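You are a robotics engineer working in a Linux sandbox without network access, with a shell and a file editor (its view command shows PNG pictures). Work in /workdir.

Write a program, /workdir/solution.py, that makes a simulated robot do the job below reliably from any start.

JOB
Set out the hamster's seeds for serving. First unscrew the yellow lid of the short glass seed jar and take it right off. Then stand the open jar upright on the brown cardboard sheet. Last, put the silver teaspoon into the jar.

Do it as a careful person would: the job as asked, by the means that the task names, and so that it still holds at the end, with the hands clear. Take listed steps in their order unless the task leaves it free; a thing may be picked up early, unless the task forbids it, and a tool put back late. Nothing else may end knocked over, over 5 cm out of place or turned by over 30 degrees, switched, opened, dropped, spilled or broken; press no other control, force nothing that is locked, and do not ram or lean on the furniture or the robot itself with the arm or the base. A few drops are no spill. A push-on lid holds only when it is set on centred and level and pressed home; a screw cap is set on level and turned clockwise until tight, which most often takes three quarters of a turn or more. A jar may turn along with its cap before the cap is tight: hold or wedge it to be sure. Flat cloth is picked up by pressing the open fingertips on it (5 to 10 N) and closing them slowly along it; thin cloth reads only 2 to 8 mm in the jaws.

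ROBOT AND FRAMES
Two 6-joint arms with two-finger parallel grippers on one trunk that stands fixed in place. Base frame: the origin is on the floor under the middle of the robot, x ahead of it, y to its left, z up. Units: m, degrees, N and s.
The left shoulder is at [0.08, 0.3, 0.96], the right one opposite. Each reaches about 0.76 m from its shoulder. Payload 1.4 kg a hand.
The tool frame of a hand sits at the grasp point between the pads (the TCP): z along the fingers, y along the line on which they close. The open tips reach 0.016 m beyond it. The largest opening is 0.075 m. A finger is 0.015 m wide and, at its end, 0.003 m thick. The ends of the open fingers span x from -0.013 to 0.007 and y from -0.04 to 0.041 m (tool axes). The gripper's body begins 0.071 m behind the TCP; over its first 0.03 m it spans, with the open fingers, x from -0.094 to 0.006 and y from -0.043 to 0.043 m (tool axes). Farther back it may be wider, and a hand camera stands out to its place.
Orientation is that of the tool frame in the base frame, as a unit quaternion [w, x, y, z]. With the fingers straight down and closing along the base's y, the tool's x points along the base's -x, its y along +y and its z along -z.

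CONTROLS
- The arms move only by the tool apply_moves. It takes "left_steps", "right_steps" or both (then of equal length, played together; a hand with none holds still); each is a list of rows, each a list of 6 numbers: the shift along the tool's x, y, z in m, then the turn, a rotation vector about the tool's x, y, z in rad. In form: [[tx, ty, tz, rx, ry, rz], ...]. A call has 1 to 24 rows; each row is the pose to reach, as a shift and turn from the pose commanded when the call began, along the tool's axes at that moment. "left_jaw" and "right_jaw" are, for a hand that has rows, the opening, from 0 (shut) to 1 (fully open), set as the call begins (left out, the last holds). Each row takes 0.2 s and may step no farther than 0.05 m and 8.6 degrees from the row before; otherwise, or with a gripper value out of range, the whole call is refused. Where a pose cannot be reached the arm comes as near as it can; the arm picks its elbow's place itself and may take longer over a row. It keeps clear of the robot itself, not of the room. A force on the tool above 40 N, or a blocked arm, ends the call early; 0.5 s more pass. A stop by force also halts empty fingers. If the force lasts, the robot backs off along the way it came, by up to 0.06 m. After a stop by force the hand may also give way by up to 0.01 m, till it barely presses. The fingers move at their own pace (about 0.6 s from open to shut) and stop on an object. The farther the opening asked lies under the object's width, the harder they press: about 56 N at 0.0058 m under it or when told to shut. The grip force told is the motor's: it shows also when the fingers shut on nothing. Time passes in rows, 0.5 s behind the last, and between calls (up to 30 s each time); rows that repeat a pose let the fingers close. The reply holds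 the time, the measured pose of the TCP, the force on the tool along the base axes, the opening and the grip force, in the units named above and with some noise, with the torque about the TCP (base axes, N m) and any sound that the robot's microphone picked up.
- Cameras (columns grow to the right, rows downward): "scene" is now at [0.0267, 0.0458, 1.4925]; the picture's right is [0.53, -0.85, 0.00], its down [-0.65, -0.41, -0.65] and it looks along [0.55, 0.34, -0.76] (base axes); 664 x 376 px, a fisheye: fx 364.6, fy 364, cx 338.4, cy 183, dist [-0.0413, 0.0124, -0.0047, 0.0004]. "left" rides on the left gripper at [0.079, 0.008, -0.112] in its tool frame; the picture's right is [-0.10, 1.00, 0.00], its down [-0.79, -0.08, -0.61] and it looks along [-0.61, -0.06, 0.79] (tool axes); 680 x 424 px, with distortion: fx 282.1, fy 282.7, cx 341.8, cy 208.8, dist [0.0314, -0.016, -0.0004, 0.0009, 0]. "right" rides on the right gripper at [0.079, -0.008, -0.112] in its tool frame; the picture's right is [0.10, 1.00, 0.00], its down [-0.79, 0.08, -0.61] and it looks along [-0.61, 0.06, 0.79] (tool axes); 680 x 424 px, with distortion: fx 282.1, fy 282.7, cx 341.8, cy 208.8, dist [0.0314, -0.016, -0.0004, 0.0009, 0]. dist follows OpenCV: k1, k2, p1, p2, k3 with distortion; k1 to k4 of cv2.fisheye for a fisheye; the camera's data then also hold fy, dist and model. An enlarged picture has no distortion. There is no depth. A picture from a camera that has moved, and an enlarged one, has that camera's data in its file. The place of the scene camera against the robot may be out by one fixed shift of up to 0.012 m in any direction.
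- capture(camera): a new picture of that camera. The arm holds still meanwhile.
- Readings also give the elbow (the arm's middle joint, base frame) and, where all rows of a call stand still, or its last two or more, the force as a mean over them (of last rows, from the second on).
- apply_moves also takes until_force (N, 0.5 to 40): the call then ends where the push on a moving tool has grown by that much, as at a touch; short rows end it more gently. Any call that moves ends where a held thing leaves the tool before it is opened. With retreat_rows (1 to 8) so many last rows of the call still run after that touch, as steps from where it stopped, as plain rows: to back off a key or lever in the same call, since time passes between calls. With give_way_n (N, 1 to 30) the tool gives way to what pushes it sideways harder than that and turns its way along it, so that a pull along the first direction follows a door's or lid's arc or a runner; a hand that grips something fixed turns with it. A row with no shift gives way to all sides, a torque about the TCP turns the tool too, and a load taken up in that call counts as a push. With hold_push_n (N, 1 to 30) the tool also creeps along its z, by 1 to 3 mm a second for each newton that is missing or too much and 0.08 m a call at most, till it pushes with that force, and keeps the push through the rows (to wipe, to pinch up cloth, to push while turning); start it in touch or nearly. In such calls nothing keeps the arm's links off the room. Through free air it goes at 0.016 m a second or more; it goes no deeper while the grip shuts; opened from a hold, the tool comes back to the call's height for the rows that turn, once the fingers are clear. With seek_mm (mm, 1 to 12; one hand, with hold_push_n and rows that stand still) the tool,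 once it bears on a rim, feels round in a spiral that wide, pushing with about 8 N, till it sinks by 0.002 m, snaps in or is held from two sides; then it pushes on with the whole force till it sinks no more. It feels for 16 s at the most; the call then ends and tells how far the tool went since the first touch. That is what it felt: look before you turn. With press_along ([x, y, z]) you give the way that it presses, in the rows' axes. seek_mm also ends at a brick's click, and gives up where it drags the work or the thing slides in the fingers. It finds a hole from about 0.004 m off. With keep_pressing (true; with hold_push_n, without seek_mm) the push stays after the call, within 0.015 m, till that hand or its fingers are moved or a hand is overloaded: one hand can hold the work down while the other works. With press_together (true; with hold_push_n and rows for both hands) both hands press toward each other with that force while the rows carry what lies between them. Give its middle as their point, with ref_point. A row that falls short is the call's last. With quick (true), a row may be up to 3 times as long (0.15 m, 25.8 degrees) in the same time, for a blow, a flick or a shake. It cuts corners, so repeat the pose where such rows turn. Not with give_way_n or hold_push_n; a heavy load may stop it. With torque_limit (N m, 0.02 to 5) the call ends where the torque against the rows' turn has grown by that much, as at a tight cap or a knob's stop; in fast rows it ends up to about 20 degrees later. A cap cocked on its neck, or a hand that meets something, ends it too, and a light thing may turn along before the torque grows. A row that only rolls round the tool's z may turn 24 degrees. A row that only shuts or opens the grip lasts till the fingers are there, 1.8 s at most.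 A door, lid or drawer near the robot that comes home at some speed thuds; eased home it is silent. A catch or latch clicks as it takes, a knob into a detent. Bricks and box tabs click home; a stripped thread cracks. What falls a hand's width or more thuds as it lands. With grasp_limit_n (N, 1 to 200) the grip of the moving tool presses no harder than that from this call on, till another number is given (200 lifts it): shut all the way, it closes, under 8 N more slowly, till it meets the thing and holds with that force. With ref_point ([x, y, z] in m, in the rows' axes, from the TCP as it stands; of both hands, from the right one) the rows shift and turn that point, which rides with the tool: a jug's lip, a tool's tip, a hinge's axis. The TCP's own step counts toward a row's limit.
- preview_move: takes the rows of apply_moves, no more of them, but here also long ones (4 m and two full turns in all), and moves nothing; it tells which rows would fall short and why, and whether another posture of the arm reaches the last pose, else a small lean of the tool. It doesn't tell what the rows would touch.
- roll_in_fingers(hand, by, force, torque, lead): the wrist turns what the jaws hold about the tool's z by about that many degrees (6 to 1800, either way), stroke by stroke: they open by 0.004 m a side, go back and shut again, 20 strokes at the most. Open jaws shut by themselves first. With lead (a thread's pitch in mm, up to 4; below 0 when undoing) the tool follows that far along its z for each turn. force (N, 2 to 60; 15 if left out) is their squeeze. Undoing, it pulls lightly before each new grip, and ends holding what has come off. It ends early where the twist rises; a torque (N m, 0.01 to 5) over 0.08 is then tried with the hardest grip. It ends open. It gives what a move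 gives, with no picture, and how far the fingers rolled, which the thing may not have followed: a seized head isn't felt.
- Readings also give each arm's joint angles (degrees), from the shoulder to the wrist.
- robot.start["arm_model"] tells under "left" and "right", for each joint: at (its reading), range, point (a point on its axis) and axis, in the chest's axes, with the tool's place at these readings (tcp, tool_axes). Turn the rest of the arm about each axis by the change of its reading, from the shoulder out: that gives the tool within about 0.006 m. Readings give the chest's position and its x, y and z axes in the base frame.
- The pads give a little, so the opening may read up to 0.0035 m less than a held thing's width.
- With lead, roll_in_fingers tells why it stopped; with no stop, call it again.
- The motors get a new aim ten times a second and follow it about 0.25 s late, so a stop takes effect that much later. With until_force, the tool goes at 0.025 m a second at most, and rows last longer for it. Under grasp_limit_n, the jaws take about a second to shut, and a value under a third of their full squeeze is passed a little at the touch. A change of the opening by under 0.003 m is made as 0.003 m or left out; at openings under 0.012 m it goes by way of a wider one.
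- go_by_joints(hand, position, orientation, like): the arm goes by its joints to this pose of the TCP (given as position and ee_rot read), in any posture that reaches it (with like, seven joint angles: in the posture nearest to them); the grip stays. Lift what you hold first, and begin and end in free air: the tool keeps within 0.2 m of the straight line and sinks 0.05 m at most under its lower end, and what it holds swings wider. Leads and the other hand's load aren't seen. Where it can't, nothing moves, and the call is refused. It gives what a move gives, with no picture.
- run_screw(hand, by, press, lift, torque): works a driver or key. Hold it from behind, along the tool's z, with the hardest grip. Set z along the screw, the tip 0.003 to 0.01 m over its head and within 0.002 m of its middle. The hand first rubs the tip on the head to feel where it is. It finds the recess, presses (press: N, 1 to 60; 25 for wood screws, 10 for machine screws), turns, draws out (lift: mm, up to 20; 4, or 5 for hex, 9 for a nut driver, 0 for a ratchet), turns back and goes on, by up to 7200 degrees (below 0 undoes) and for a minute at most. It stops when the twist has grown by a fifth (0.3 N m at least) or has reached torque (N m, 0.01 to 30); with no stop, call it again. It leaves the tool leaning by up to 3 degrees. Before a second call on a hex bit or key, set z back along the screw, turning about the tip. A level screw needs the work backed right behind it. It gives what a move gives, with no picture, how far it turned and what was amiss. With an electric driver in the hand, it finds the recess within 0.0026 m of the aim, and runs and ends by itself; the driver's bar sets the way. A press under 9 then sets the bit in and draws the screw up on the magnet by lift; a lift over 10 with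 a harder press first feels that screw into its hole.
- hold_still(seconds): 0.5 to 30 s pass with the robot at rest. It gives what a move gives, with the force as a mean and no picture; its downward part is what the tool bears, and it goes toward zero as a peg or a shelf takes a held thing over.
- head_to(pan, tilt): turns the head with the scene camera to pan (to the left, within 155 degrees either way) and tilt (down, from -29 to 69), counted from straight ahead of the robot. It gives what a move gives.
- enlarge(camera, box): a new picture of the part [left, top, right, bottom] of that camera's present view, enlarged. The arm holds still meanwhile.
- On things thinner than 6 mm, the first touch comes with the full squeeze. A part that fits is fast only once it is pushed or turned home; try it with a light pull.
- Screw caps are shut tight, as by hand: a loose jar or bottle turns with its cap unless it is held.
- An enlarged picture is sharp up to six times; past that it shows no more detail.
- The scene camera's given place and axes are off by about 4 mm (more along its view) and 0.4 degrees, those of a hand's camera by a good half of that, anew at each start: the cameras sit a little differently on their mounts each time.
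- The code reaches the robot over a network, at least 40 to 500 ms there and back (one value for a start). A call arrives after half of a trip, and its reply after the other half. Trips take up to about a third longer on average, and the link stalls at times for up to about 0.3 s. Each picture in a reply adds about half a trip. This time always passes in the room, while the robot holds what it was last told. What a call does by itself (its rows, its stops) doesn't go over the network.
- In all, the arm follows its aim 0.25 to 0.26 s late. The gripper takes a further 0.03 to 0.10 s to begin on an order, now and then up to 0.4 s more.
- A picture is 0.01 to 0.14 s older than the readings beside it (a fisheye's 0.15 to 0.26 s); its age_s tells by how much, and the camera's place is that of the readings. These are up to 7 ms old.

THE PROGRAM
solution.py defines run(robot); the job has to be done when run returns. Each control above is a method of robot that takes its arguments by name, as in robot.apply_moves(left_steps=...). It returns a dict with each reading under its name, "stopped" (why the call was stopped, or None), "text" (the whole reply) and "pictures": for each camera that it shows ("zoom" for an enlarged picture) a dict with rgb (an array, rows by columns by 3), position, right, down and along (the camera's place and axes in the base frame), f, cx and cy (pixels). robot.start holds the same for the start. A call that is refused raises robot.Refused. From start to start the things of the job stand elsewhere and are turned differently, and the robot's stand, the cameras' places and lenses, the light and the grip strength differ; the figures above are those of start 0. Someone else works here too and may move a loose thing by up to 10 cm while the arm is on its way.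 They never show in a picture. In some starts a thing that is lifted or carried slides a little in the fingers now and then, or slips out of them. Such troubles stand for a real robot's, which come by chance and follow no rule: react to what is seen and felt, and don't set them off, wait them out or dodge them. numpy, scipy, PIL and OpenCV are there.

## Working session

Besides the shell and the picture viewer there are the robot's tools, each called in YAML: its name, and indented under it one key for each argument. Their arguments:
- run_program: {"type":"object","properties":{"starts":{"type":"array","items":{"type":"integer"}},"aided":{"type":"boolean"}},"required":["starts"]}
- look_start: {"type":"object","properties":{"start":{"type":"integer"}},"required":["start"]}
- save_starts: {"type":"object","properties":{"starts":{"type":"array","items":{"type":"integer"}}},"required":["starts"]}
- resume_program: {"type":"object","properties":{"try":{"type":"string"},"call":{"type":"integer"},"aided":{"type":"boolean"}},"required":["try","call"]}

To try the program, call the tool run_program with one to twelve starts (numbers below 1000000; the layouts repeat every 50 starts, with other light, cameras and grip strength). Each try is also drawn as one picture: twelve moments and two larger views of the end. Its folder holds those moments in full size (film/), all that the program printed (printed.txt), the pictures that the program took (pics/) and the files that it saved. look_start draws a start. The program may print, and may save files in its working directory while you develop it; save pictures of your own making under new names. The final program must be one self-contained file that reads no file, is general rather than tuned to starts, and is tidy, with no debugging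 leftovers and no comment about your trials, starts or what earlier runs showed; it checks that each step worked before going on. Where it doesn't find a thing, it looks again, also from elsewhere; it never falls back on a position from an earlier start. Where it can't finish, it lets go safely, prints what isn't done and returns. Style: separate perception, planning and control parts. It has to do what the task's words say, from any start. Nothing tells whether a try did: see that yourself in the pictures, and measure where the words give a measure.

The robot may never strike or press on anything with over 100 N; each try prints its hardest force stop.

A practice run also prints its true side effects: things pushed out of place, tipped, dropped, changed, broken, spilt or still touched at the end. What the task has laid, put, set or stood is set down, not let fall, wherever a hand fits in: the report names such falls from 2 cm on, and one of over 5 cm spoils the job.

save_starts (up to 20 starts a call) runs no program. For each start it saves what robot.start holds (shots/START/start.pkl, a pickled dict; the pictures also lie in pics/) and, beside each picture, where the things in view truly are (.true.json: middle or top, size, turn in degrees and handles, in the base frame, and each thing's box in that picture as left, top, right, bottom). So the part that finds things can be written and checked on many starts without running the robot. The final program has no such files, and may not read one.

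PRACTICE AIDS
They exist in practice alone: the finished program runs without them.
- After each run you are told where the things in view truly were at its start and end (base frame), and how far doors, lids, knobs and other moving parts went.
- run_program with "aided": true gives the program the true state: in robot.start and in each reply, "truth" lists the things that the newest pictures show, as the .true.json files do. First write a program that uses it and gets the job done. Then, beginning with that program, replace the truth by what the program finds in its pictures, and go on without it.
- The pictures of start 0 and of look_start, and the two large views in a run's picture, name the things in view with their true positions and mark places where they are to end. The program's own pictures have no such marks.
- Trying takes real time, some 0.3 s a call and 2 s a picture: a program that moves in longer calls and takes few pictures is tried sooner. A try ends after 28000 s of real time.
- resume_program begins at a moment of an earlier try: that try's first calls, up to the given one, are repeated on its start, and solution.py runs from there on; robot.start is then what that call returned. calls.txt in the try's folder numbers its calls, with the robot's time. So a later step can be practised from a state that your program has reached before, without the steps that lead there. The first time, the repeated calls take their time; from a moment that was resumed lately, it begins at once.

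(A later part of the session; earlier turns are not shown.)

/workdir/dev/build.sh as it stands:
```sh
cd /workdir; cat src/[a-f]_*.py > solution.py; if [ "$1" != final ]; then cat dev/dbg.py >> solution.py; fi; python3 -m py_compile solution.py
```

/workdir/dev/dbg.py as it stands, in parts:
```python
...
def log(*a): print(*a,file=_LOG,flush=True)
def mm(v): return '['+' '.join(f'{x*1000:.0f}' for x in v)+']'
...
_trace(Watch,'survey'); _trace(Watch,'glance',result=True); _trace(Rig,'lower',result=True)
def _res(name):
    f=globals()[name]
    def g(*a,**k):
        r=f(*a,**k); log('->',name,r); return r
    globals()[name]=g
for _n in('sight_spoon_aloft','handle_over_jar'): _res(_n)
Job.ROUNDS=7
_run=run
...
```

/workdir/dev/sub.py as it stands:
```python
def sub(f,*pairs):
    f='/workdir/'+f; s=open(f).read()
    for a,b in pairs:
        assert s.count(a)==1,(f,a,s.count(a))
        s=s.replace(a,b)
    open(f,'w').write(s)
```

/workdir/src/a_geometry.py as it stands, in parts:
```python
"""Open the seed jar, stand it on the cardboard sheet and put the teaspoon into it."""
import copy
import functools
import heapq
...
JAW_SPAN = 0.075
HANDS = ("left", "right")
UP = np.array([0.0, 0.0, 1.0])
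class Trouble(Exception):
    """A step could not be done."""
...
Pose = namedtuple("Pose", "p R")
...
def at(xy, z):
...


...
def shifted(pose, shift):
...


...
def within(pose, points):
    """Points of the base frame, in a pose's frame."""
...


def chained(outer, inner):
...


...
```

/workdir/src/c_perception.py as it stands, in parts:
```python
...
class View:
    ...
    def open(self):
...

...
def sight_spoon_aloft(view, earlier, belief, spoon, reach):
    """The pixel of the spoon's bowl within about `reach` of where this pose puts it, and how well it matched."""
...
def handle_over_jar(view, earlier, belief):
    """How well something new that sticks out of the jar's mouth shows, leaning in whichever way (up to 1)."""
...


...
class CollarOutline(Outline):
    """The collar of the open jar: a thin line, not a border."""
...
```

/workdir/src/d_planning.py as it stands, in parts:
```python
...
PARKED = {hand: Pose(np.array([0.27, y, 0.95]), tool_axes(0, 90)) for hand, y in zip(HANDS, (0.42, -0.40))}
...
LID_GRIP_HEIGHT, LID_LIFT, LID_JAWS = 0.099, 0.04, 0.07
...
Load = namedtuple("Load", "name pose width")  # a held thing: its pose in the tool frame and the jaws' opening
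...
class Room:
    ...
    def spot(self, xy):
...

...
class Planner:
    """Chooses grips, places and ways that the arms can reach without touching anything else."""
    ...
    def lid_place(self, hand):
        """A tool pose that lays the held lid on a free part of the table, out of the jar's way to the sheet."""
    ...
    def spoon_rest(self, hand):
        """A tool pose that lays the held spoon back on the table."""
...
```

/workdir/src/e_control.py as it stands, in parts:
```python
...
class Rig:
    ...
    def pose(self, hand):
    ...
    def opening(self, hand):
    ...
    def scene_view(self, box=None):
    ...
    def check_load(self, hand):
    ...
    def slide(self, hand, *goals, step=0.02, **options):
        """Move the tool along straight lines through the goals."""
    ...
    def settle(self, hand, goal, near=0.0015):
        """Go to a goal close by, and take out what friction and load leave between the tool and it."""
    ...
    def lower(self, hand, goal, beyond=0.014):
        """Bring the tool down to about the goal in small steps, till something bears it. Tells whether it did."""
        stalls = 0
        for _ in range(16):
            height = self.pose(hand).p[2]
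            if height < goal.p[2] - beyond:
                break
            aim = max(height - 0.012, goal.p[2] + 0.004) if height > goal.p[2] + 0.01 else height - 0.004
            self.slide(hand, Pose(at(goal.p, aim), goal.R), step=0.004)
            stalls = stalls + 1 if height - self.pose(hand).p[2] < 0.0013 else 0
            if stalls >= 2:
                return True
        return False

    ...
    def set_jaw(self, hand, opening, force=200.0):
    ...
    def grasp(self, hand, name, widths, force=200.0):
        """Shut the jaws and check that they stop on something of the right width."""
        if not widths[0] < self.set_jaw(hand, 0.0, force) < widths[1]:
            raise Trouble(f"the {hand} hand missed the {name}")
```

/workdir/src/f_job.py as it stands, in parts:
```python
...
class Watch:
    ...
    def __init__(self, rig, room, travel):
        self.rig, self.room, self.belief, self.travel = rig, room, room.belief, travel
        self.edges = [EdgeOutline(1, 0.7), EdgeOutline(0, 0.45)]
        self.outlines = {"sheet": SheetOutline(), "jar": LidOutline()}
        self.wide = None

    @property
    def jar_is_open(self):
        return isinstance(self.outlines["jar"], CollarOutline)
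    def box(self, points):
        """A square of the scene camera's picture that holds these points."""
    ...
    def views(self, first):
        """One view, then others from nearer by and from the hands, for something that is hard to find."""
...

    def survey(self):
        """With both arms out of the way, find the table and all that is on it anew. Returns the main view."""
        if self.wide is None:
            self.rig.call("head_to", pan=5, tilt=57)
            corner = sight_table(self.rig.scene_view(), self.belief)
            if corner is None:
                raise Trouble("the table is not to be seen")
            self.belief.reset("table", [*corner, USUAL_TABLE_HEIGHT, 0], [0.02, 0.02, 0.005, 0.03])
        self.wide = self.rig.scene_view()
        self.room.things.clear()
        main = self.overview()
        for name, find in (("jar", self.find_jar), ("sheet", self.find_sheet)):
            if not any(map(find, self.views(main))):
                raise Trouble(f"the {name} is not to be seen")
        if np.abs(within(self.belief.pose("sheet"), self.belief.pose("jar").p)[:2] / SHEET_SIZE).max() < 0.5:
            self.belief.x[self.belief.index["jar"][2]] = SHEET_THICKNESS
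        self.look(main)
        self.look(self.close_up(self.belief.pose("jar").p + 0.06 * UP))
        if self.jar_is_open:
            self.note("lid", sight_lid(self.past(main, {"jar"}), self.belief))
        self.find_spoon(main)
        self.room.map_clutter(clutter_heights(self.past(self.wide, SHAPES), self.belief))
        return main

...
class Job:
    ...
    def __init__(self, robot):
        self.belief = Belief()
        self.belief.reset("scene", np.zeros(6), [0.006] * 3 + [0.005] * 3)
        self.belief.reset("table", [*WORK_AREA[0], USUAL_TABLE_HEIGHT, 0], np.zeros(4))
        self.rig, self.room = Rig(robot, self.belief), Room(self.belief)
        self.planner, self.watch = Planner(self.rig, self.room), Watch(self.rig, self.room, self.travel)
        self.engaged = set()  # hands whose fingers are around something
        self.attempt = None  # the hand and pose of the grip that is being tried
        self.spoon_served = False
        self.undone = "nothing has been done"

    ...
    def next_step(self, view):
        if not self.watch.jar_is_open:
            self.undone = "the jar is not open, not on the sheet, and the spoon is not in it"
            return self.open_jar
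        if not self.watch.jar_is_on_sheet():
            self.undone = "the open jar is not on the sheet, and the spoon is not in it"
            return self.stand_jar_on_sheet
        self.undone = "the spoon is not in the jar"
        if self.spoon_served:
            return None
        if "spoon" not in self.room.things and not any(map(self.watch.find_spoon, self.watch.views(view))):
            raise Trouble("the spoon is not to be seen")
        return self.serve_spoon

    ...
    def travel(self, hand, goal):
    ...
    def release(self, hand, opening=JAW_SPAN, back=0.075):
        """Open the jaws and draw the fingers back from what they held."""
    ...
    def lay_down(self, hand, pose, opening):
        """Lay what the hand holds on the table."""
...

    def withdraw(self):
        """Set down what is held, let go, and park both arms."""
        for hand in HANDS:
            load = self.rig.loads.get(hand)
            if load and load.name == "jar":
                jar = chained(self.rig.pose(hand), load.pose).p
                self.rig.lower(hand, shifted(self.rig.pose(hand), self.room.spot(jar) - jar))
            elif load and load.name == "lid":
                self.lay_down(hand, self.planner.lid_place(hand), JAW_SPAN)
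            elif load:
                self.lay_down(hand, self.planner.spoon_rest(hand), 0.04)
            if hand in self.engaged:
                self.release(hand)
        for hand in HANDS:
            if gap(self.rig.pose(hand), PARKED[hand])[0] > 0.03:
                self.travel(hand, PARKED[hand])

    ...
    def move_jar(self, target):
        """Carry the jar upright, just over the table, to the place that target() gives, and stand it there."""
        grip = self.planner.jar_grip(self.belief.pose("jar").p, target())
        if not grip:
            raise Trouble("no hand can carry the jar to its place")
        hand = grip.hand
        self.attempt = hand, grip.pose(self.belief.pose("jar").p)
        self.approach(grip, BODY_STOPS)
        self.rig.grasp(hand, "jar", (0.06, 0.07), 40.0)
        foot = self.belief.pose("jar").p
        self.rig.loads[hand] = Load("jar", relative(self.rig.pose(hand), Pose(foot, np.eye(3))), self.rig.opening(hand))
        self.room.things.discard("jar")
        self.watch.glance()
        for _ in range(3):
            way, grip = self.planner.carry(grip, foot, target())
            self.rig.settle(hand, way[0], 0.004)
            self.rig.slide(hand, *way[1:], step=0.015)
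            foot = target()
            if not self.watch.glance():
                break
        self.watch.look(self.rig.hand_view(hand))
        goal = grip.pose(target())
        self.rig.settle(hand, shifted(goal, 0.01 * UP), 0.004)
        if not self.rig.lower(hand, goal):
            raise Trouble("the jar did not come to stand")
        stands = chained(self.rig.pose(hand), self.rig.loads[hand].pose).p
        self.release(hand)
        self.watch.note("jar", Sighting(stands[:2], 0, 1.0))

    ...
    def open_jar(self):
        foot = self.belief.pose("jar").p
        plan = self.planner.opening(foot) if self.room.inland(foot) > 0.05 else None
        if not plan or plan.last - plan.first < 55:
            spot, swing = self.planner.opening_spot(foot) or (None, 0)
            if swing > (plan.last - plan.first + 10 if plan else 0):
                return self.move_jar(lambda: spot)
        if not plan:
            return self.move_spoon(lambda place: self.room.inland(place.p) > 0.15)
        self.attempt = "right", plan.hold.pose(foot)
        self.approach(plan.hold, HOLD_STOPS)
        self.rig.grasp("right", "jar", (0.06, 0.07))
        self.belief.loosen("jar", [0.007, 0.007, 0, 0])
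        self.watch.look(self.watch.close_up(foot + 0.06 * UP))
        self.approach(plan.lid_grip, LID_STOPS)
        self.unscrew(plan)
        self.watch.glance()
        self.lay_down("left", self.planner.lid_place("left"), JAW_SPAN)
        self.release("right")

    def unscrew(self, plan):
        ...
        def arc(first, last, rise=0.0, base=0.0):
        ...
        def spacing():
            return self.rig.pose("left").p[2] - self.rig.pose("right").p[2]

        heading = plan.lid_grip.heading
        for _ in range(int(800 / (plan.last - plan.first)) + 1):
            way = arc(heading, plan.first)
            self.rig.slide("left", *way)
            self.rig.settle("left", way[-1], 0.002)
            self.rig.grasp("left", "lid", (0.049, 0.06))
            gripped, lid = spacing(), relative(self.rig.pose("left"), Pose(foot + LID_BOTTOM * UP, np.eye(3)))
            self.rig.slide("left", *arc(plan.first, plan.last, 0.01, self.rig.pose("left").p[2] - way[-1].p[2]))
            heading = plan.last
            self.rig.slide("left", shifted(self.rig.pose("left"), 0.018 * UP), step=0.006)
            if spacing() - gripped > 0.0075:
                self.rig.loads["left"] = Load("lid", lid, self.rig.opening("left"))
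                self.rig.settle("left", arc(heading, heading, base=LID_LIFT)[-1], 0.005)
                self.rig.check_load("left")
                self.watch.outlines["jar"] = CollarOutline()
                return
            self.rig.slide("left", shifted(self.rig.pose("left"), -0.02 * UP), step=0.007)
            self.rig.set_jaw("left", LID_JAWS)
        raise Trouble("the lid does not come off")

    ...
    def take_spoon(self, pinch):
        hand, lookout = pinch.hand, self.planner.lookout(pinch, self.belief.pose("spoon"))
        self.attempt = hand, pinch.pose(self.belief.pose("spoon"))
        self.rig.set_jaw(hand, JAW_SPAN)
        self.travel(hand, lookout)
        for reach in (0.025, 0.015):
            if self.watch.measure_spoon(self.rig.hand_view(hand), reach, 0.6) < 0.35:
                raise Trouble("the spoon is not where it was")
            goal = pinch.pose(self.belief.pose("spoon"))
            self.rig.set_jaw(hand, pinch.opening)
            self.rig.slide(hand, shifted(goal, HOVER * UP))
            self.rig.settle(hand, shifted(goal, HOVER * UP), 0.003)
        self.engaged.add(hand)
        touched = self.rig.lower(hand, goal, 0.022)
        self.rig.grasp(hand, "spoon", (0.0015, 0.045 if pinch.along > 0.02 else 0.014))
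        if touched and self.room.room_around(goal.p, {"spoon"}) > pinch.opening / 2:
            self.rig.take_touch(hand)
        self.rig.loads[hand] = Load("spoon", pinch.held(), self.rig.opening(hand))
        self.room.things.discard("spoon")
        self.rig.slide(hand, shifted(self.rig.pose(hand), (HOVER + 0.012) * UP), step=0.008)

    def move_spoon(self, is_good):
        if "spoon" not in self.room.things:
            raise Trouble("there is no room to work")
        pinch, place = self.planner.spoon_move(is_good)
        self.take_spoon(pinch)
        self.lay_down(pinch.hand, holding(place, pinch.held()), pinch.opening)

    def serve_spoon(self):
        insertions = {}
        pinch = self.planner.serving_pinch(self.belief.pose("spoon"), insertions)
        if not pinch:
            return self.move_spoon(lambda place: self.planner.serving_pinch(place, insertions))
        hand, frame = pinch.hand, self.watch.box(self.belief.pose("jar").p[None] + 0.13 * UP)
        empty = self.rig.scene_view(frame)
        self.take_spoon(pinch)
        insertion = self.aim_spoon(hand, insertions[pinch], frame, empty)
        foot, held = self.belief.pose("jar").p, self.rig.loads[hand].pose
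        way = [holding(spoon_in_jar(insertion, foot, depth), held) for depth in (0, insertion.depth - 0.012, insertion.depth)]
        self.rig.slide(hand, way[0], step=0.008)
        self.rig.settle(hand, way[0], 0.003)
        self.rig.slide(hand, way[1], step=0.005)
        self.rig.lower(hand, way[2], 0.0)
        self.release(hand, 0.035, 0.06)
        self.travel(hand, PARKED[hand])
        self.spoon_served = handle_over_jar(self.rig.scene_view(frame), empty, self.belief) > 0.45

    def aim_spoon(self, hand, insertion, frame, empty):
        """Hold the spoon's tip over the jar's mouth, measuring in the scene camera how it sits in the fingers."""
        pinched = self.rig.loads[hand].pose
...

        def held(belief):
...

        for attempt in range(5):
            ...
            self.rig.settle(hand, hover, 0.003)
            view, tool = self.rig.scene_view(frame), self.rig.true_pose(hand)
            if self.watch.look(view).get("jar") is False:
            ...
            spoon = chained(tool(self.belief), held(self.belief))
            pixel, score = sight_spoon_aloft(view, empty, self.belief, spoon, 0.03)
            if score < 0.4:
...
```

```bash
cd /workdir && cat > /tmp/e.py <<'E'
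exec(open('dev/sub.py').read())
sub('src/f_job.py',
('''            self.rig.slide("left", shifted(self.rig.pose("left"), 0.018 * UP), step=0.006)
            if spacing() - gripped > 0.0075:
                self.rig.loads["left"] = Load("lid", lid, self.rig.opening("left"))
                self.rig.settle("left", arc(heading, heading, base=LID_LIFT)[-1], 0.005)
                self.rig.check_load("left")
                self.watch.outlines["jar"] = CollarOutline()
                return
            self.rig.slide("left", shifted(self.rig.pose("left"), -0.02 * UP), step=0.007)
            self.rig.set_jaw("left", LID_JAWS)
''','''            for pulls, parted in enumerate((0.009, 0.022), 1):
                self.rig.slide("left", shifted(self.rig.pose("left"), 0.018 * UP), step=0.006)
                if spacing() - gripped < parted:
                    break
            else:
                self.rig.loads["left"] = Load("lid", lid, width)
                self.rig.settle("left", arc(heading, heading, base=LID_LIFT)[-1], 0.005)
                self.rig.check_load("left")
                self.watch.outlines["jar"] = CollarOutline()
                return
            self.rig.slide("left", shifted(self.rig.pose("left"), -0.02 * pulls * UP), step=0.007)
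            self.rig.set_jaw("left", LID_JAWS)
'''),
('''            self.rig.grasp("left", "lid", (0.049, 0.06))
''','''            width = self.rig.grasp("left", "lid", (0.049, 0.06))
'''),
('''        self.rig.grasp(hand, "jar", (0.06, 0.07), 40.0)
''','''        width = self.rig.grasp(hand, "jar", (0.06, 0.07), 40.0)
'''),
('''Pose(foot, np.eye(3))), self.rig.opening(hand))''','''Pose(foot, np.eye(3))), width)'''),
('''        self.rig.grasp(hand, "spoon", (0.0015''','''        width = self.rig.grasp(hand, "spoon", (0.0015'''),
('''Load("spoon", pinch.held(), self.rig.opening(hand))''','''Load("spoon", pinch.held(), width)'''),
('''    def withdraw(self):
        """Set down what is held, let go, and park both arms."""
        for hand in HANDS:
            load = self.rig.loads.get(hand)
            if load and load.name == "jar":
                jar = chained(self.rig.pose(hand), load.pose).p
                self.rig.lower(hand, shifted(self.rig.pose(hand), self.room.spot(jar) - jar))
            elif load and load.name == "lid":
                self.lay_down(hand, self.planner.lid_place(hand), JAW_SPAN)
            elif load:
                self.lay_down(hand, self.planner.spoon_rest(hand), 0.04)
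            if hand in self.engaged:
''','''    def withdraw(self):
        """Set down what is held (on a free place, else straight down), let go, and park both arms."""
        for hand in HANDS:
            held = self.rig.loads[hand].name if hand in self.rig.loads else None
            with contextlib.suppress(Trouble):
                if held == "lid":
                    self.lay_down(hand, self.planner.lid_place(hand), JAW_SPAN)
                elif held == "spoon":
                    self.lay_down(hand, self.planner.spoon_rest(hand), 0.04)
            with contextlib.suppress(Trouble):
                if hand in self.rig.loads:
                    place = chained(self.rig.pose(hand), self.rig.loads[hand].pose).p
                    self.rig.lower(hand, shifted(self.rig.pose(hand), self.room.spot(place) - place))
            if hand in self.engaged:
'''),
('''        self.spoon_served = False
''','''        self.least_swing = 55  # for less, the shut jar is worth moving
'''),
('''        if self.spoon_served:
            return None
        if "spoon" not in self.room.things and not any(map(self.watch.find_spoon, self.watch.views(view))):
            raise Trouble("the spoon is not to be seen")
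''','''        if "spoon" not in self.room.things:
            if self.watch.spoon_is_in_jar():
                return None
            if not any(map(self.watch.find_spoon, self.watch.views(view))):
                raise Trouble("the spoon is not to be seen")
'''),
('''        hand, frame = pinch.hand, self.watch.box(self.belief.pose("jar").p[None] + 0.13 * UP)
        empty = self.rig.scene_view(frame)
        self.take_spoon(pinch)
        insertion = self.aim_spoon(hand, insertions[pinch], frame, empty)
''','''        hand = pinch.hand
        self.watch.remember_jar()
        self.take_spoon(pinch)
        insertion = self.aim_spoon(hand, insertions[pinch])
'''),
('''        self.release(hand, 0.035, 0.06)
        self.travel(hand, PARKED[hand])
        self.spoon_served = handle_over_jar(self.rig.scene_view(frame), empty, self.belief) > 0.45
''','''        self.release(hand, 0.035, 0.06)
'''),
('def aim_spoon(self, hand, insertion, frame, empty):','def aim_spoon(self, hand, insertion):'),
('view, tool = self.rig.scene_view(frame), self','view, tool = self.rig.scene_view(self.watch.jar_frame), self'),
('sight_spoon_aloft(view, empty, self.belief','sight_spoon_aloft(view, self.watch.bare_jar, self.belief'),
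('''        self.wide = None

''','''        self.wide = None
        self.jar_frame = self.bare_jar = None  # a part of the scene around the jar, and its view without the spoon

'''),
('''    def survey(self):''','''    def remember_jar(self):
        self.jar_frame = self.box(self.belief.pose("jar").p[None] + 0.13 * UP)
        self.bare_jar = self.rig.scene_view(self.jar_frame)

    def spoon_is_in_jar(self):
        return bool(self.bare_jar) and handle_over_jar(self.rig.scene_view(self.jar_frame), self.bare_jar, self.belief) > 0.45

    def survey(self):'''),
('''        if not plan or plan.last - plan.first < 55:
''','''        if not plan or plan.last - plan.first < self.least_swing:
'''),
('''                return self.move_jar(lambda: spot)
''','''                self.move_jar(lambda: spot)
                self.least_swing = 40
                return
'''),
)
sub('src/a_geometry.py',('import copy\n','import contextlib\nimport copy\n'))
sub('src/e_control.py',
('''            self.slide(hand, Pose(at(goal.p, aim), goal.R), step=0.004)
''','''            try:
                self.slide(hand, Pose(at(goal.p, aim), goal.R), step=0.004)
            except Stopped:
                return True
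'''),
('''        """Shut the jaws and check that they stop on something of the right width."""
        if not widths[0] < self.set_jaw(hand, 0.0, force) < widths[1]:
            raise Trouble(f"the {hand} hand missed the {name}")
''','''        """Shut the jaws, check that they stop on something of the right width, and return that width."""
        if not widths[0] < self.set_jaw(hand, 0.0, force) < widths[1]:
            raise Trouble(f"the {hand} hand missed the {name}")
        return self.opening(hand)
'''))
sub('dev/dbg.py',("def _res(name):","""_op=Planner.opening
def _op2(self,foot):
    r=_op(self,foot); log('   plan at',mm(foot[:2]),'inland',mm(within(self.belief.pose('table'),foot)[:2]),r and (r.hold.heading,r.lid_grip.pitch,int(r.first),int(r.last))); return r
Planner.opening=_op2
def _res(name):"""),('Job.ROUNDS=7','Job.ROUNDS=9'))
E
python3 /tmp/e.py; sh dev/build.sh; grep -n "def run(self)" -A20 src/f_job.py
```

```text
175:    def run(self):
176-        for _ in range(self.ROUNDS):
177-            try:
178-                self.attempt = None
179-                self.withdraw()
180-                step = self.next_step(self.watch.survey())
181-                if step is None:
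182-                    print("Done: the open jar stands on the cardboard sheet with the teaspoon in it.")
183-                    return
184-                step()
185-            except Trouble as trouble:
186-                print(f"Starting over, as {trouble}.")
187-                self.planner.failed = [*self.planner.failed, self.attempt] if self.attempt else []
188-        try:
189-            self.withdraw()
190-        except Trouble as trouble:
191-            print(f"The hands could not be withdrawn, as {trouble}.")
192-        print(f"Not finished: {self.undone}.")
193-
194-    def next_step(self, view):
195-        if not self.watch.jar_is_open:
```

run_program:
  starts: [0,18,19,20,21,22,23,24]
  aided: true

```text
start 0: the program ran to its end; ended at 285 s after 178 calls; force stops 0; side effects: none; picture: runs/016_start0/film.png
truly, at the start (base frame, m): seed jar middle [0.601, -0.068, 0.799], turned -46.0 degrees; cardboard offcut middle [0.539, 0.235, 0.752], turned 58.0 degrees; teaspoon middle [0.49, 0.062, 0.757], turned 117.0 degrees; seed jar lid middle [0.601, -0.068, 0.844], turned -46.0 degrees; lantern switch middle [0.712, 0.27, 0.798], turned to -11.0 degrees (shut -11.0, open 11.0); speed dial middle [0.712, 0.363, 0.802], turned to 0.0 degrees (shut -120.0, open 120.0); water dish middle [0.7, 0.18, 0.765], turned -90.0 degrees; lap reset button middle [0.764, 0.284, 0.814], slid to -0.0 (shut 0.0, open 0.002); sponge middle [0.7, 0.07, 0.766]
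truly, at the end (base frame, m): seed jar middle [0.55, 0.231, 0.803], turned -10.0 degrees; cardboard offcut middle [0.539, 0.235, 0.752], turned 58.0 degrees; teaspoon middle [0.555, 0.221, 0.828], turned 111.0 degrees
truly, parts that move: lantern switch turns from -11 (shut) to 11 (open) degrees: -11 at the start, -11 to -11 on the way, -11 at the end; speed dial turns from -120 (shut) to 120 (open) degrees: 0 at the start, 0 to 0 on the way, 0 at the end; lap reset button slides from 0 (shut) to 2 (open) mm: -0 at the start, -0 to -0 on the way, -0 at the end; spray bottle trigger turns from 0 (shut) to 20 (open) degrees: -0 at the start, -0 to -0 on the way, -0 at the end; direction lever turns from -24 (shut) to 24 (open) degrees: -24 at the start, -24 to -24 on the way, -24 at the end; belt switch turns from -11 (shut) to 11 (open) degrees: -11 at the start, -11 to -11 on the way, -11 at the end
Done: the open jar stands on the cardboard sheet with the teaspoon in it.

start 18: the program ran to its end; ended at 467 s after 281 calls; force stops 0; side effects: none; picture: runs/016_start18/film.png
truly, at the start (base frame, m): seed jar middle [0.586, -0.041, 0.799], turned -92.0 degrees; cardboard offcut middle [0.472, 0.167, 0.752], turned -172.0 degrees; teaspoon middle [0.474, -0.147, 0.757], turned 67.0 degrees; direction lever middle [0.704, 0.261, 0.814], turned to -24.0 degrees (shut -24.0, open 24.0); seed jar lid middle [0.586, -0.041, 0.844], turned -92.0 degrees; speed dial middle [0.712, 0.313, 0.802], turned to 0.0 degrees (shut -120.0, open 120.0); lantern switch middle [0.712, 0.22, 0.798], turned to -11.0 degrees (shut -11.0, open 11.0); water dish middle [0.7, 0.13, 0.765], turned -90.0 degrees; lap reset button middle [0.764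, 0.234, 0.814], slid to -0.0 (shut 0.0, open 0.002); sponge middle [0.7, 0.02, 0.766]
truly, at the end (base frame, m): seed jar middle [0.472, 0.167, 0.803], turned -65.0 degrees; cardboard offcut middle [0.472, 0.167, 0.752], turned -172.0 degrees; teaspoon middle [0.47, 0.157, 0.825], turned 97.0 degrees; seed jar lid middle [0.579, 0.27, 0.757], turned -151.0 degrees
truly, parts that move: direction lever turns from -24 (shut) to 24 (open) degrees: -24 at the start, -24 to -24 on the way, -24 at the end; speed dial turns from -120 (shut) to 120 (open) degrees: 0 at the start, 0 to 0 on the way, 0 at the end; lantern switch turns from -11 (shut) to 11 (open) degrees: -11 at the start, -11 to -11 on the way, -11 at the end; lap reset button slides from 0 (shut) to 2 (open) mm: -0 at the start, -0 to -0 on the way, -0 at the end; belt switch turns from -11 (shut) to 11 (open) degrees: -11 at the start, -11 to -11 on the way, -11 at the end; spray bottle trigger turns from 0 (shut) to 20 (open) degrees: -0 at the start, -0 to -0 on the way, -0 at the end
Starting over, as the spoon slipped out of the right hand.
Starting over, as the spoon slipped out of the right hand.
Starting over, as the spoon slipped out of the right hand.
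Done: the open jar stands on the cardboard sheet with the teaspoon in it.

start 19: the program ran to its end; ended at 439 s after 258 calls; force stops 0; side effects: none; picture: runs/016_start19/film.png
truly, at the start (base frame, m): seed jar middle [0.541, -0.115, 0.799], turned 128.0 degrees; cardboard offcut middle [0.569, 0.222, 0.752], turned -56.0 degrees; teaspoon middle [0.437, 0.055, 0.757], turned -95.0 degrees; seed jar lid middle [0.541, -0.115, 0.844], turned 128.0 degrees; direction lever middle [0.704, 0.261, 0.814], turned to -24.0 degrees (shut -24.0, open 24.0); speed dial middle [0.712, 0.313, 0.802], turned to 0.0 degrees (shut -120.0, open 120.0); lantern switch middle [0.712, 0.22, 0.798], turned to -11.0 degrees (shut -11.0, open 11.0); water dish middle [0.7, 0.13, 0.765], turned -90.0 degrees; lap reset button middle [0.764, 0.234, 0.814], slid to -0.0 (shut 0.0, open 0.002); sponge middle [0.7, 0.02, 0.766]
truly, at the end (base frame, m): seed jar middle [0.575, 0.224, 0.803], turned 160.0 degrees; cardboard offcut middle [0.57, 0.222, 0.752], turned -56.0 degrees; teaspoon middle [0.437, 0.055, 0.757], turned -95.0 degrees
truly, parts that move: direction lever turns from -24 (shut) to 24 (open) degrees: -24 at the start, -24 to -24 on the way, -24 at the end; speed dial turns from -120 (shut) to 120 (open) degrees: 0 at the start, 0 to 0 on the way, 0 at the end; lantern switch turns from -11 (shut) to 11 (open) degrees: -11 at the start, -11 to -11 on the way, -11 at the end; lap reset button slides from 0 (shut) to 2 (open) mm: -0 at the start, -0 to -0 on the way, -0 at the end; spray bottle trigger turns from 0 (shut) to 20 (open) degrees: -0 at the start, -0 to -0 on the way, -0 at the end; belt switch turns from -11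 (shut) to 11 (open) degrees: -11 at the start, -11 to -11 on the way, -11 at the end
Starting over, as the right arm was stopped: stopped in row 3 (right hand): the arm was blocked; the commanded pose is now the measured one.
Starting over, as the jar is not to be seen.
Starting over, as the jar is not to be seen.
Starting over, as the jar is not to be seen.
Starting over, as the jar is not to be seen.
Starting over, as the jar is not to be seen.
Not finished: the open jar is not on the sheet, and the spoon is not in it.

start 20: the program ran to its end; ended at 367 s after 218 calls; force stops 0; side effects: none; picture: runs/016_start20/film.png
truly, at the start (base frame, m): seed jar middle [0.531, -0.108, 0.799], turned 13.0 degrees; cardboard offcut middle [0.619, 0.277, 0.752], turned 46.0 degrees; teaspoon middle [0.671, -0.064, 0.757], turned -115.0 degrees; seed jar lid middle [0.531, -0.108, 0.844], turned 13.0 degrees; direction lever middle [0.754, 0.311, 0.814], turned to -24.0 degrees (shut -24.0, open 24.0); lantern switch middle [0.762, 0.27, 0.798], turned to -11.0 degrees (shut -11.0, open 11.0); speed dial middle [0.762, 0.363, 0.802], turned to 0.0 degrees (shut -120.0, open 120.0); water dish middle [0.75, 0.18, 0.765], turned -90.0 degrees; belt switch middle [0.762, 0.418, 0.798], turned to -11.0 degrees (shut -11.0, open 11.0); lap reset button middle [0.814, 0.284, 0.814], slid to -0.0 (shut 0.0, open 0.002); sponge middle [0.75, 0.07, 0.766]
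truly, at the end (base frame, m): seed jar middle [0.63, 0.27, 0.803], turned 50.0 degrees; cardboard offcut middle [0.619, 0.277, 0.752], turned 46.0 degrees; teaspoon middle [0.671, -0.064, 0.757], turned -115.0 degrees; seed jar lid middle [0.492, 0.12, 0.757], turned -40.0 degrees
truly, parts that move: direction lever turns from -24 (shut) to 24 (open) degrees: -24 at the start, -24 to -24 on the way, -24 at the end; lantern switch turns from -11 (shut) to 11 (open) degrees: -11 at the start, -11 to -11 on the way, -11 at the end; speed dial turns from -120 (shut) to 120 (open) degrees: 0 at the start, 0 to 0 on the way, 0 at the end; belt switch turns from -11 (shut) to 11 (open) degrees: -11 at the start, -11 to -11 on the way, -11 at the end; lap reset button slides from 0 (shut) to 2 (open) mm: -0 at the start, -0 to -0 on the way, -0 at the end
Starting over, as the jar is not where it was.
Starting over, as the jar is not where it was.
Starting over, as the jar is not where it was.
Starting over, as the jar is not where it was.
Starting over, as the jar is not where it was.
Starting over, as the jar is not where it was.
Starting over, as the jar is not where it was.
Not finished: the jar is not open, not on the sheet, and the spoon is not in it.

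start 21: the program ran to its end; ended at 336 s after 173 calls; force stops 0; side effects: none; picture: runs/016_start21/film.png
truly, at the start (base frame, m): seed jar middle [0.601, -0.131, 0.799], turned -111.0 degrees; cardboard offcut middle [0.553, 0.196, 0.752], turned 98.0 degrees; teaspoon middle [0.545, 0.064, 0.757], turned -15.0 degrees; seed jar lid middle [0.601, -0.131, 0.844], turned -111.0 degrees; speed dial middle [0.712, 0.313, 0.802], turned to 0.0 degrees (shut -120.0, open 120.0); belt switch middle [0.712, 0.368, 0.798], turned to -11.0 degrees (shut -11.0, open 11.0); lantern switch middle [0.712, 0.22, 0.798], turned to -11.0 degrees (shut -11.0, open 11.0); water dish middle [0.7, 0.13, 0.765], turned -90.0 degrees; lap reset button middle [0.764, 0.234, 0.814], slid to -0.0 (shut 0.0, open 0.002); sponge middle [0.7, 0.02, 0.766]
truly, at the end (base frame, m): seed jar middle [0.558, 0.197, 0.803], turned -70.0 degrees; cardboard offcut middle [0.553, 0.196, 0.752], turned 98.0 degrees; teaspoon middle [0.547, 0.19, 0.828], turned 38.0 degrees
truly, parts that move: speed dial turns from -120 (shut) to 120 (open) degrees: 0 at the start, 0 to 0 on the way, 0 at the end; belt switch turns from -11 (shut) to 11 (open) degrees: -11 at the start, -11 to -11 on the way, -11 at the end; lantern switch turns from -11 (shut) to 11 (open) degrees: -11 at the start, -11 to -11 on the way, -11 at the end; lap reset button slides from 0 (shut) to 2 (open) mm: -0 at the start, -0 to -0 on the way, -0 at the end; spray bottle trigger turns from 0 (shut) to 20 (open) degrees: -0 at the start, -0 to -0 on the way, -0 at the end; direction lever turns from -24 (shut) to 24 (open) degrees: -24 at the start, -24 to -24 on the way, -24 at the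 end
Done: the open jar stands on the cardboard sheet with the teaspoon in it.

start 22: the program ran to its end; ended at 425 s after 222 calls; force stops 0; side effects: none; picture: runs/016_start22/film.png
truly, at the start (base frame, m): seed jar middle [0.416, -0.164, 0.799], turned -22.0 degrees; cardboard offcut middle [0.48, 0.15, 0.752], turned 49.0 degrees; teaspoon middle [0.441, 0.02, 0.757], turned 24.0 degrees; seed jar lid middle [0.416, -0.164, 0.844], turned -22.0 degrees; speed dial middle [0.662, 0.263, 0.802], turned to 0.0 degrees (shut -120.0, open 120.0); direction lever middle [0.654, 0.211, 0.814], turned to -24.0 degrees (shut -24.0, open 24.0); lantern switch middle [0.662, 0.17, 0.798], turned to -11.0 degrees (shut -11.0, open 11.0); lap reset button middle [0.714, 0.184, 0.814], slid to -0.0 (shut 0.0, open 0.002); water dish middle [0.65, 0.08, 0.765], turned -90.0 degrees; sponge middle [0.65, -0.03, 0.766]; cardboard mini crate middle [0.704, 0.58, 0.763], turned -54.0 degrees; dusting brush middle [0.83, 0.252, 0.831], turned -91.0 degrees; brush pot middle [0.83, 0.27, 0.793], turned -90.0 degrees
truly, at the end (base frame, m): seed jar middle [0.483, 0.152, 0.803], turned 1.0 degrees; cardboard offcut middle [0.48, 0.15, 0.752], turned 49.0 degrees; teaspoon middle [0.478, 0.144, 0.825], turned 72.0 degrees; seed jar lid middle [0.39, -0.139, 0.757], turned -113.0 degrees; belt switch middle [0.662, 0.318, 0.798], turned to -11.0 degrees (shut -11.0, open 11.0)
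truly, parts that move: speed dial turns from -120 (shut) to 120 (open) degrees: 0 at the start, 0 to 0 on the way, 0 at the end; direction lever turns from -24 (shut) to 24 (open) degrees: -24 at the start, -24 to -24 on the way, -24 at the end; lantern switch turns from -11 (shut) to 11 (open) degrees: -11 at the start, -11 to -11 on the way, -11 at the end; lap reset button slides from 0 (shut) to 2 (open) mm: -0 at the start, -0 to -0 on the way, -0 at the end; belt switch turns from -11 (shut) to 11 (open) degrees: -11 at the start, -11 to -11 on the way, -11 at the end; spray bottle trigger turns from 0 (shut) to 20 (open) degrees: -0 at the start, -0 to -0 on the way, -0 at the end
Done: the open jar stands on the cardboard sheet with the teaspoon in it.

start 23: the program ran to its end; ended at 246 s after 149 calls; force stops 0; side effects: none; picture: runs/016_start23/film.png
truly, at the start (base frame, m): seed jar middle [0.467, -0.137, 0.799], turned 81.0 degrees; cardboard offcut middle [0.524, 0.154, 0.752], turned 166.0 degrees; teaspoon middle [0.428, -0.019, 0.757], turned -178.0 degrees; seed jar lid middle [0.467, -0.137, 0.844], turned 81.0 degrees; speed dial middle [0.712, 0.313, 0.802], turned to 0.0 degrees (shut -120.0, open 120.0); belt switch middle [0.712, 0.368, 0.798], turned to -11.0 degrees (shut -11.0, open 11.0); lantern switch middle [0.712, 0.22, 0.798], turned to -11.0 degrees (shut -11.0, open 11.0); water dish middle [0.7, 0.13, 0.765], turned -90.0 degrees; lap reset button middle [0.764, 0.234, 0.814], slid to -0.0 (shut 0.0, open 0.002); sponge middle [0.7, 0.02, 0.766]
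truly, at the end (base frame, m): seed jar middle [0.527, 0.152, 0.803], turned 113.0 degrees; cardboard offcut middle [0.524, 0.154, 0.752], turned 166.0 degrees; teaspoon middle [0.526, 0.162, 0.829], turned -118.0 degrees
truly, parts that move: speed dial turns from -120 (shut) to 120 (open) degrees: 0 at the start, 0 to 0 on the way, 0 at the end; belt switch turns from -11 (shut) to 11 (open) degrees: -11 at the start, -11 to -11 on the way, -11 at the end; lantern switch turns from -11 (shut) to 11 (open) degrees: -11 at the start, -11 to -11 on the way, -11 at the end; lap reset button slides from 0 (shut) to 2 (open) mm: -0 at the start, -0 to -0 on the way, -0 at the end; spray bottle trigger turns from 0 (shut) to 20 (open) degrees: -0 at the start, -0 to -0 on the way, -0 at the end; direction lever turns from -24 (shut) to 24 (open) degrees: -24 at the start, -24 to -24 on the way, -24 at the end
Done: the open jar stands on the cardboard sheet with the teaspoon in it.

start 24: the program ran to its end; ended at 283 s after 161 calls; force stops 0; side effects: seed jar was let fall 3 cm into its place; picture: runs/016_start24/film.png
truly, at the start (base frame, m): seed jar middle [0.485, -0.148, 0.799], turned 94.0 degrees; cardboard offcut middle [0.52, 0.17, 0.752], turned 110.0 degrees; teaspoon middle [0.601, 0.01, 0.757], turned 5.0 degrees; seed jar lid middle [0.485, -0.148, 0.844], turned 94.0 degrees; direction lever middle [0.754, 0.261, 0.814], turned to -24.0 degrees (shut -24.0, open 24.0); speed dial middle [0.762, 0.313, 0.802], turned to 0.0 degrees (shut -120.0, open 120.0); lantern switch middle [0.762, 0.22, 0.798], turned to -11.0 degrees (shut -11.0, open 11.0); water dish middle [0.75, 0.13, 0.765], turned -90.0 degrees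; lap reset button middle [0.814, 0.234, 0.814], slid to -0.0 (shut 0.0, open 0.002)
truly, at the end (base frame, m): seed jar middle [0.501, -0.064, 0.799], turned 68.0 degrees; cardboard offcut middle [0.52, 0.17, 0.752], turned 110.0 degrees; teaspoon middle [0.601, 0.01, 0.757], turned 5.0 degrees
truly, parts that move: direction lever turns from -24 (shut) to 24 (open) degrees: -24 at the start, -24 to -24 on the way, -24 at the end; speed dial turns from -120 (shut) to 120 (open) degrees: 0 at the start, 0 to 0 on the way, 0 at the end; lantern switch turns from -11 (shut) to 11 (open) degrees: -11 at the start, -11 to -11 on the way, -11 at the end; lap reset button slides from 0 (shut) to 2 (open) mm: -0 at the start, -0 to -0 on the way, -0 at the end; spray bottle trigger turns from 0 (shut) to 20 (open) degrees: -0 at the start, -0 to -0 on the way, -0 at the end; belt switch turns from -11 (shut) to 11 (open) degrees: -11 at the start, -11 to -11 on the way, -11 at the end
Starting over, as the jar slipped out of the left hand.
Starting over, as the jar is not where it was.
Starting over, as the jar is not where it was.
Starting over, as the jar is not where it was.
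Starting over, as the jar is not where it was.
Starting over, as the jar is not where it was.
Starting over, as the jar is not where it was.
Starting over, as the jar is not where it was.
Not finished: the jar is not open, not on the sheet, and the spoon is not in it.
```

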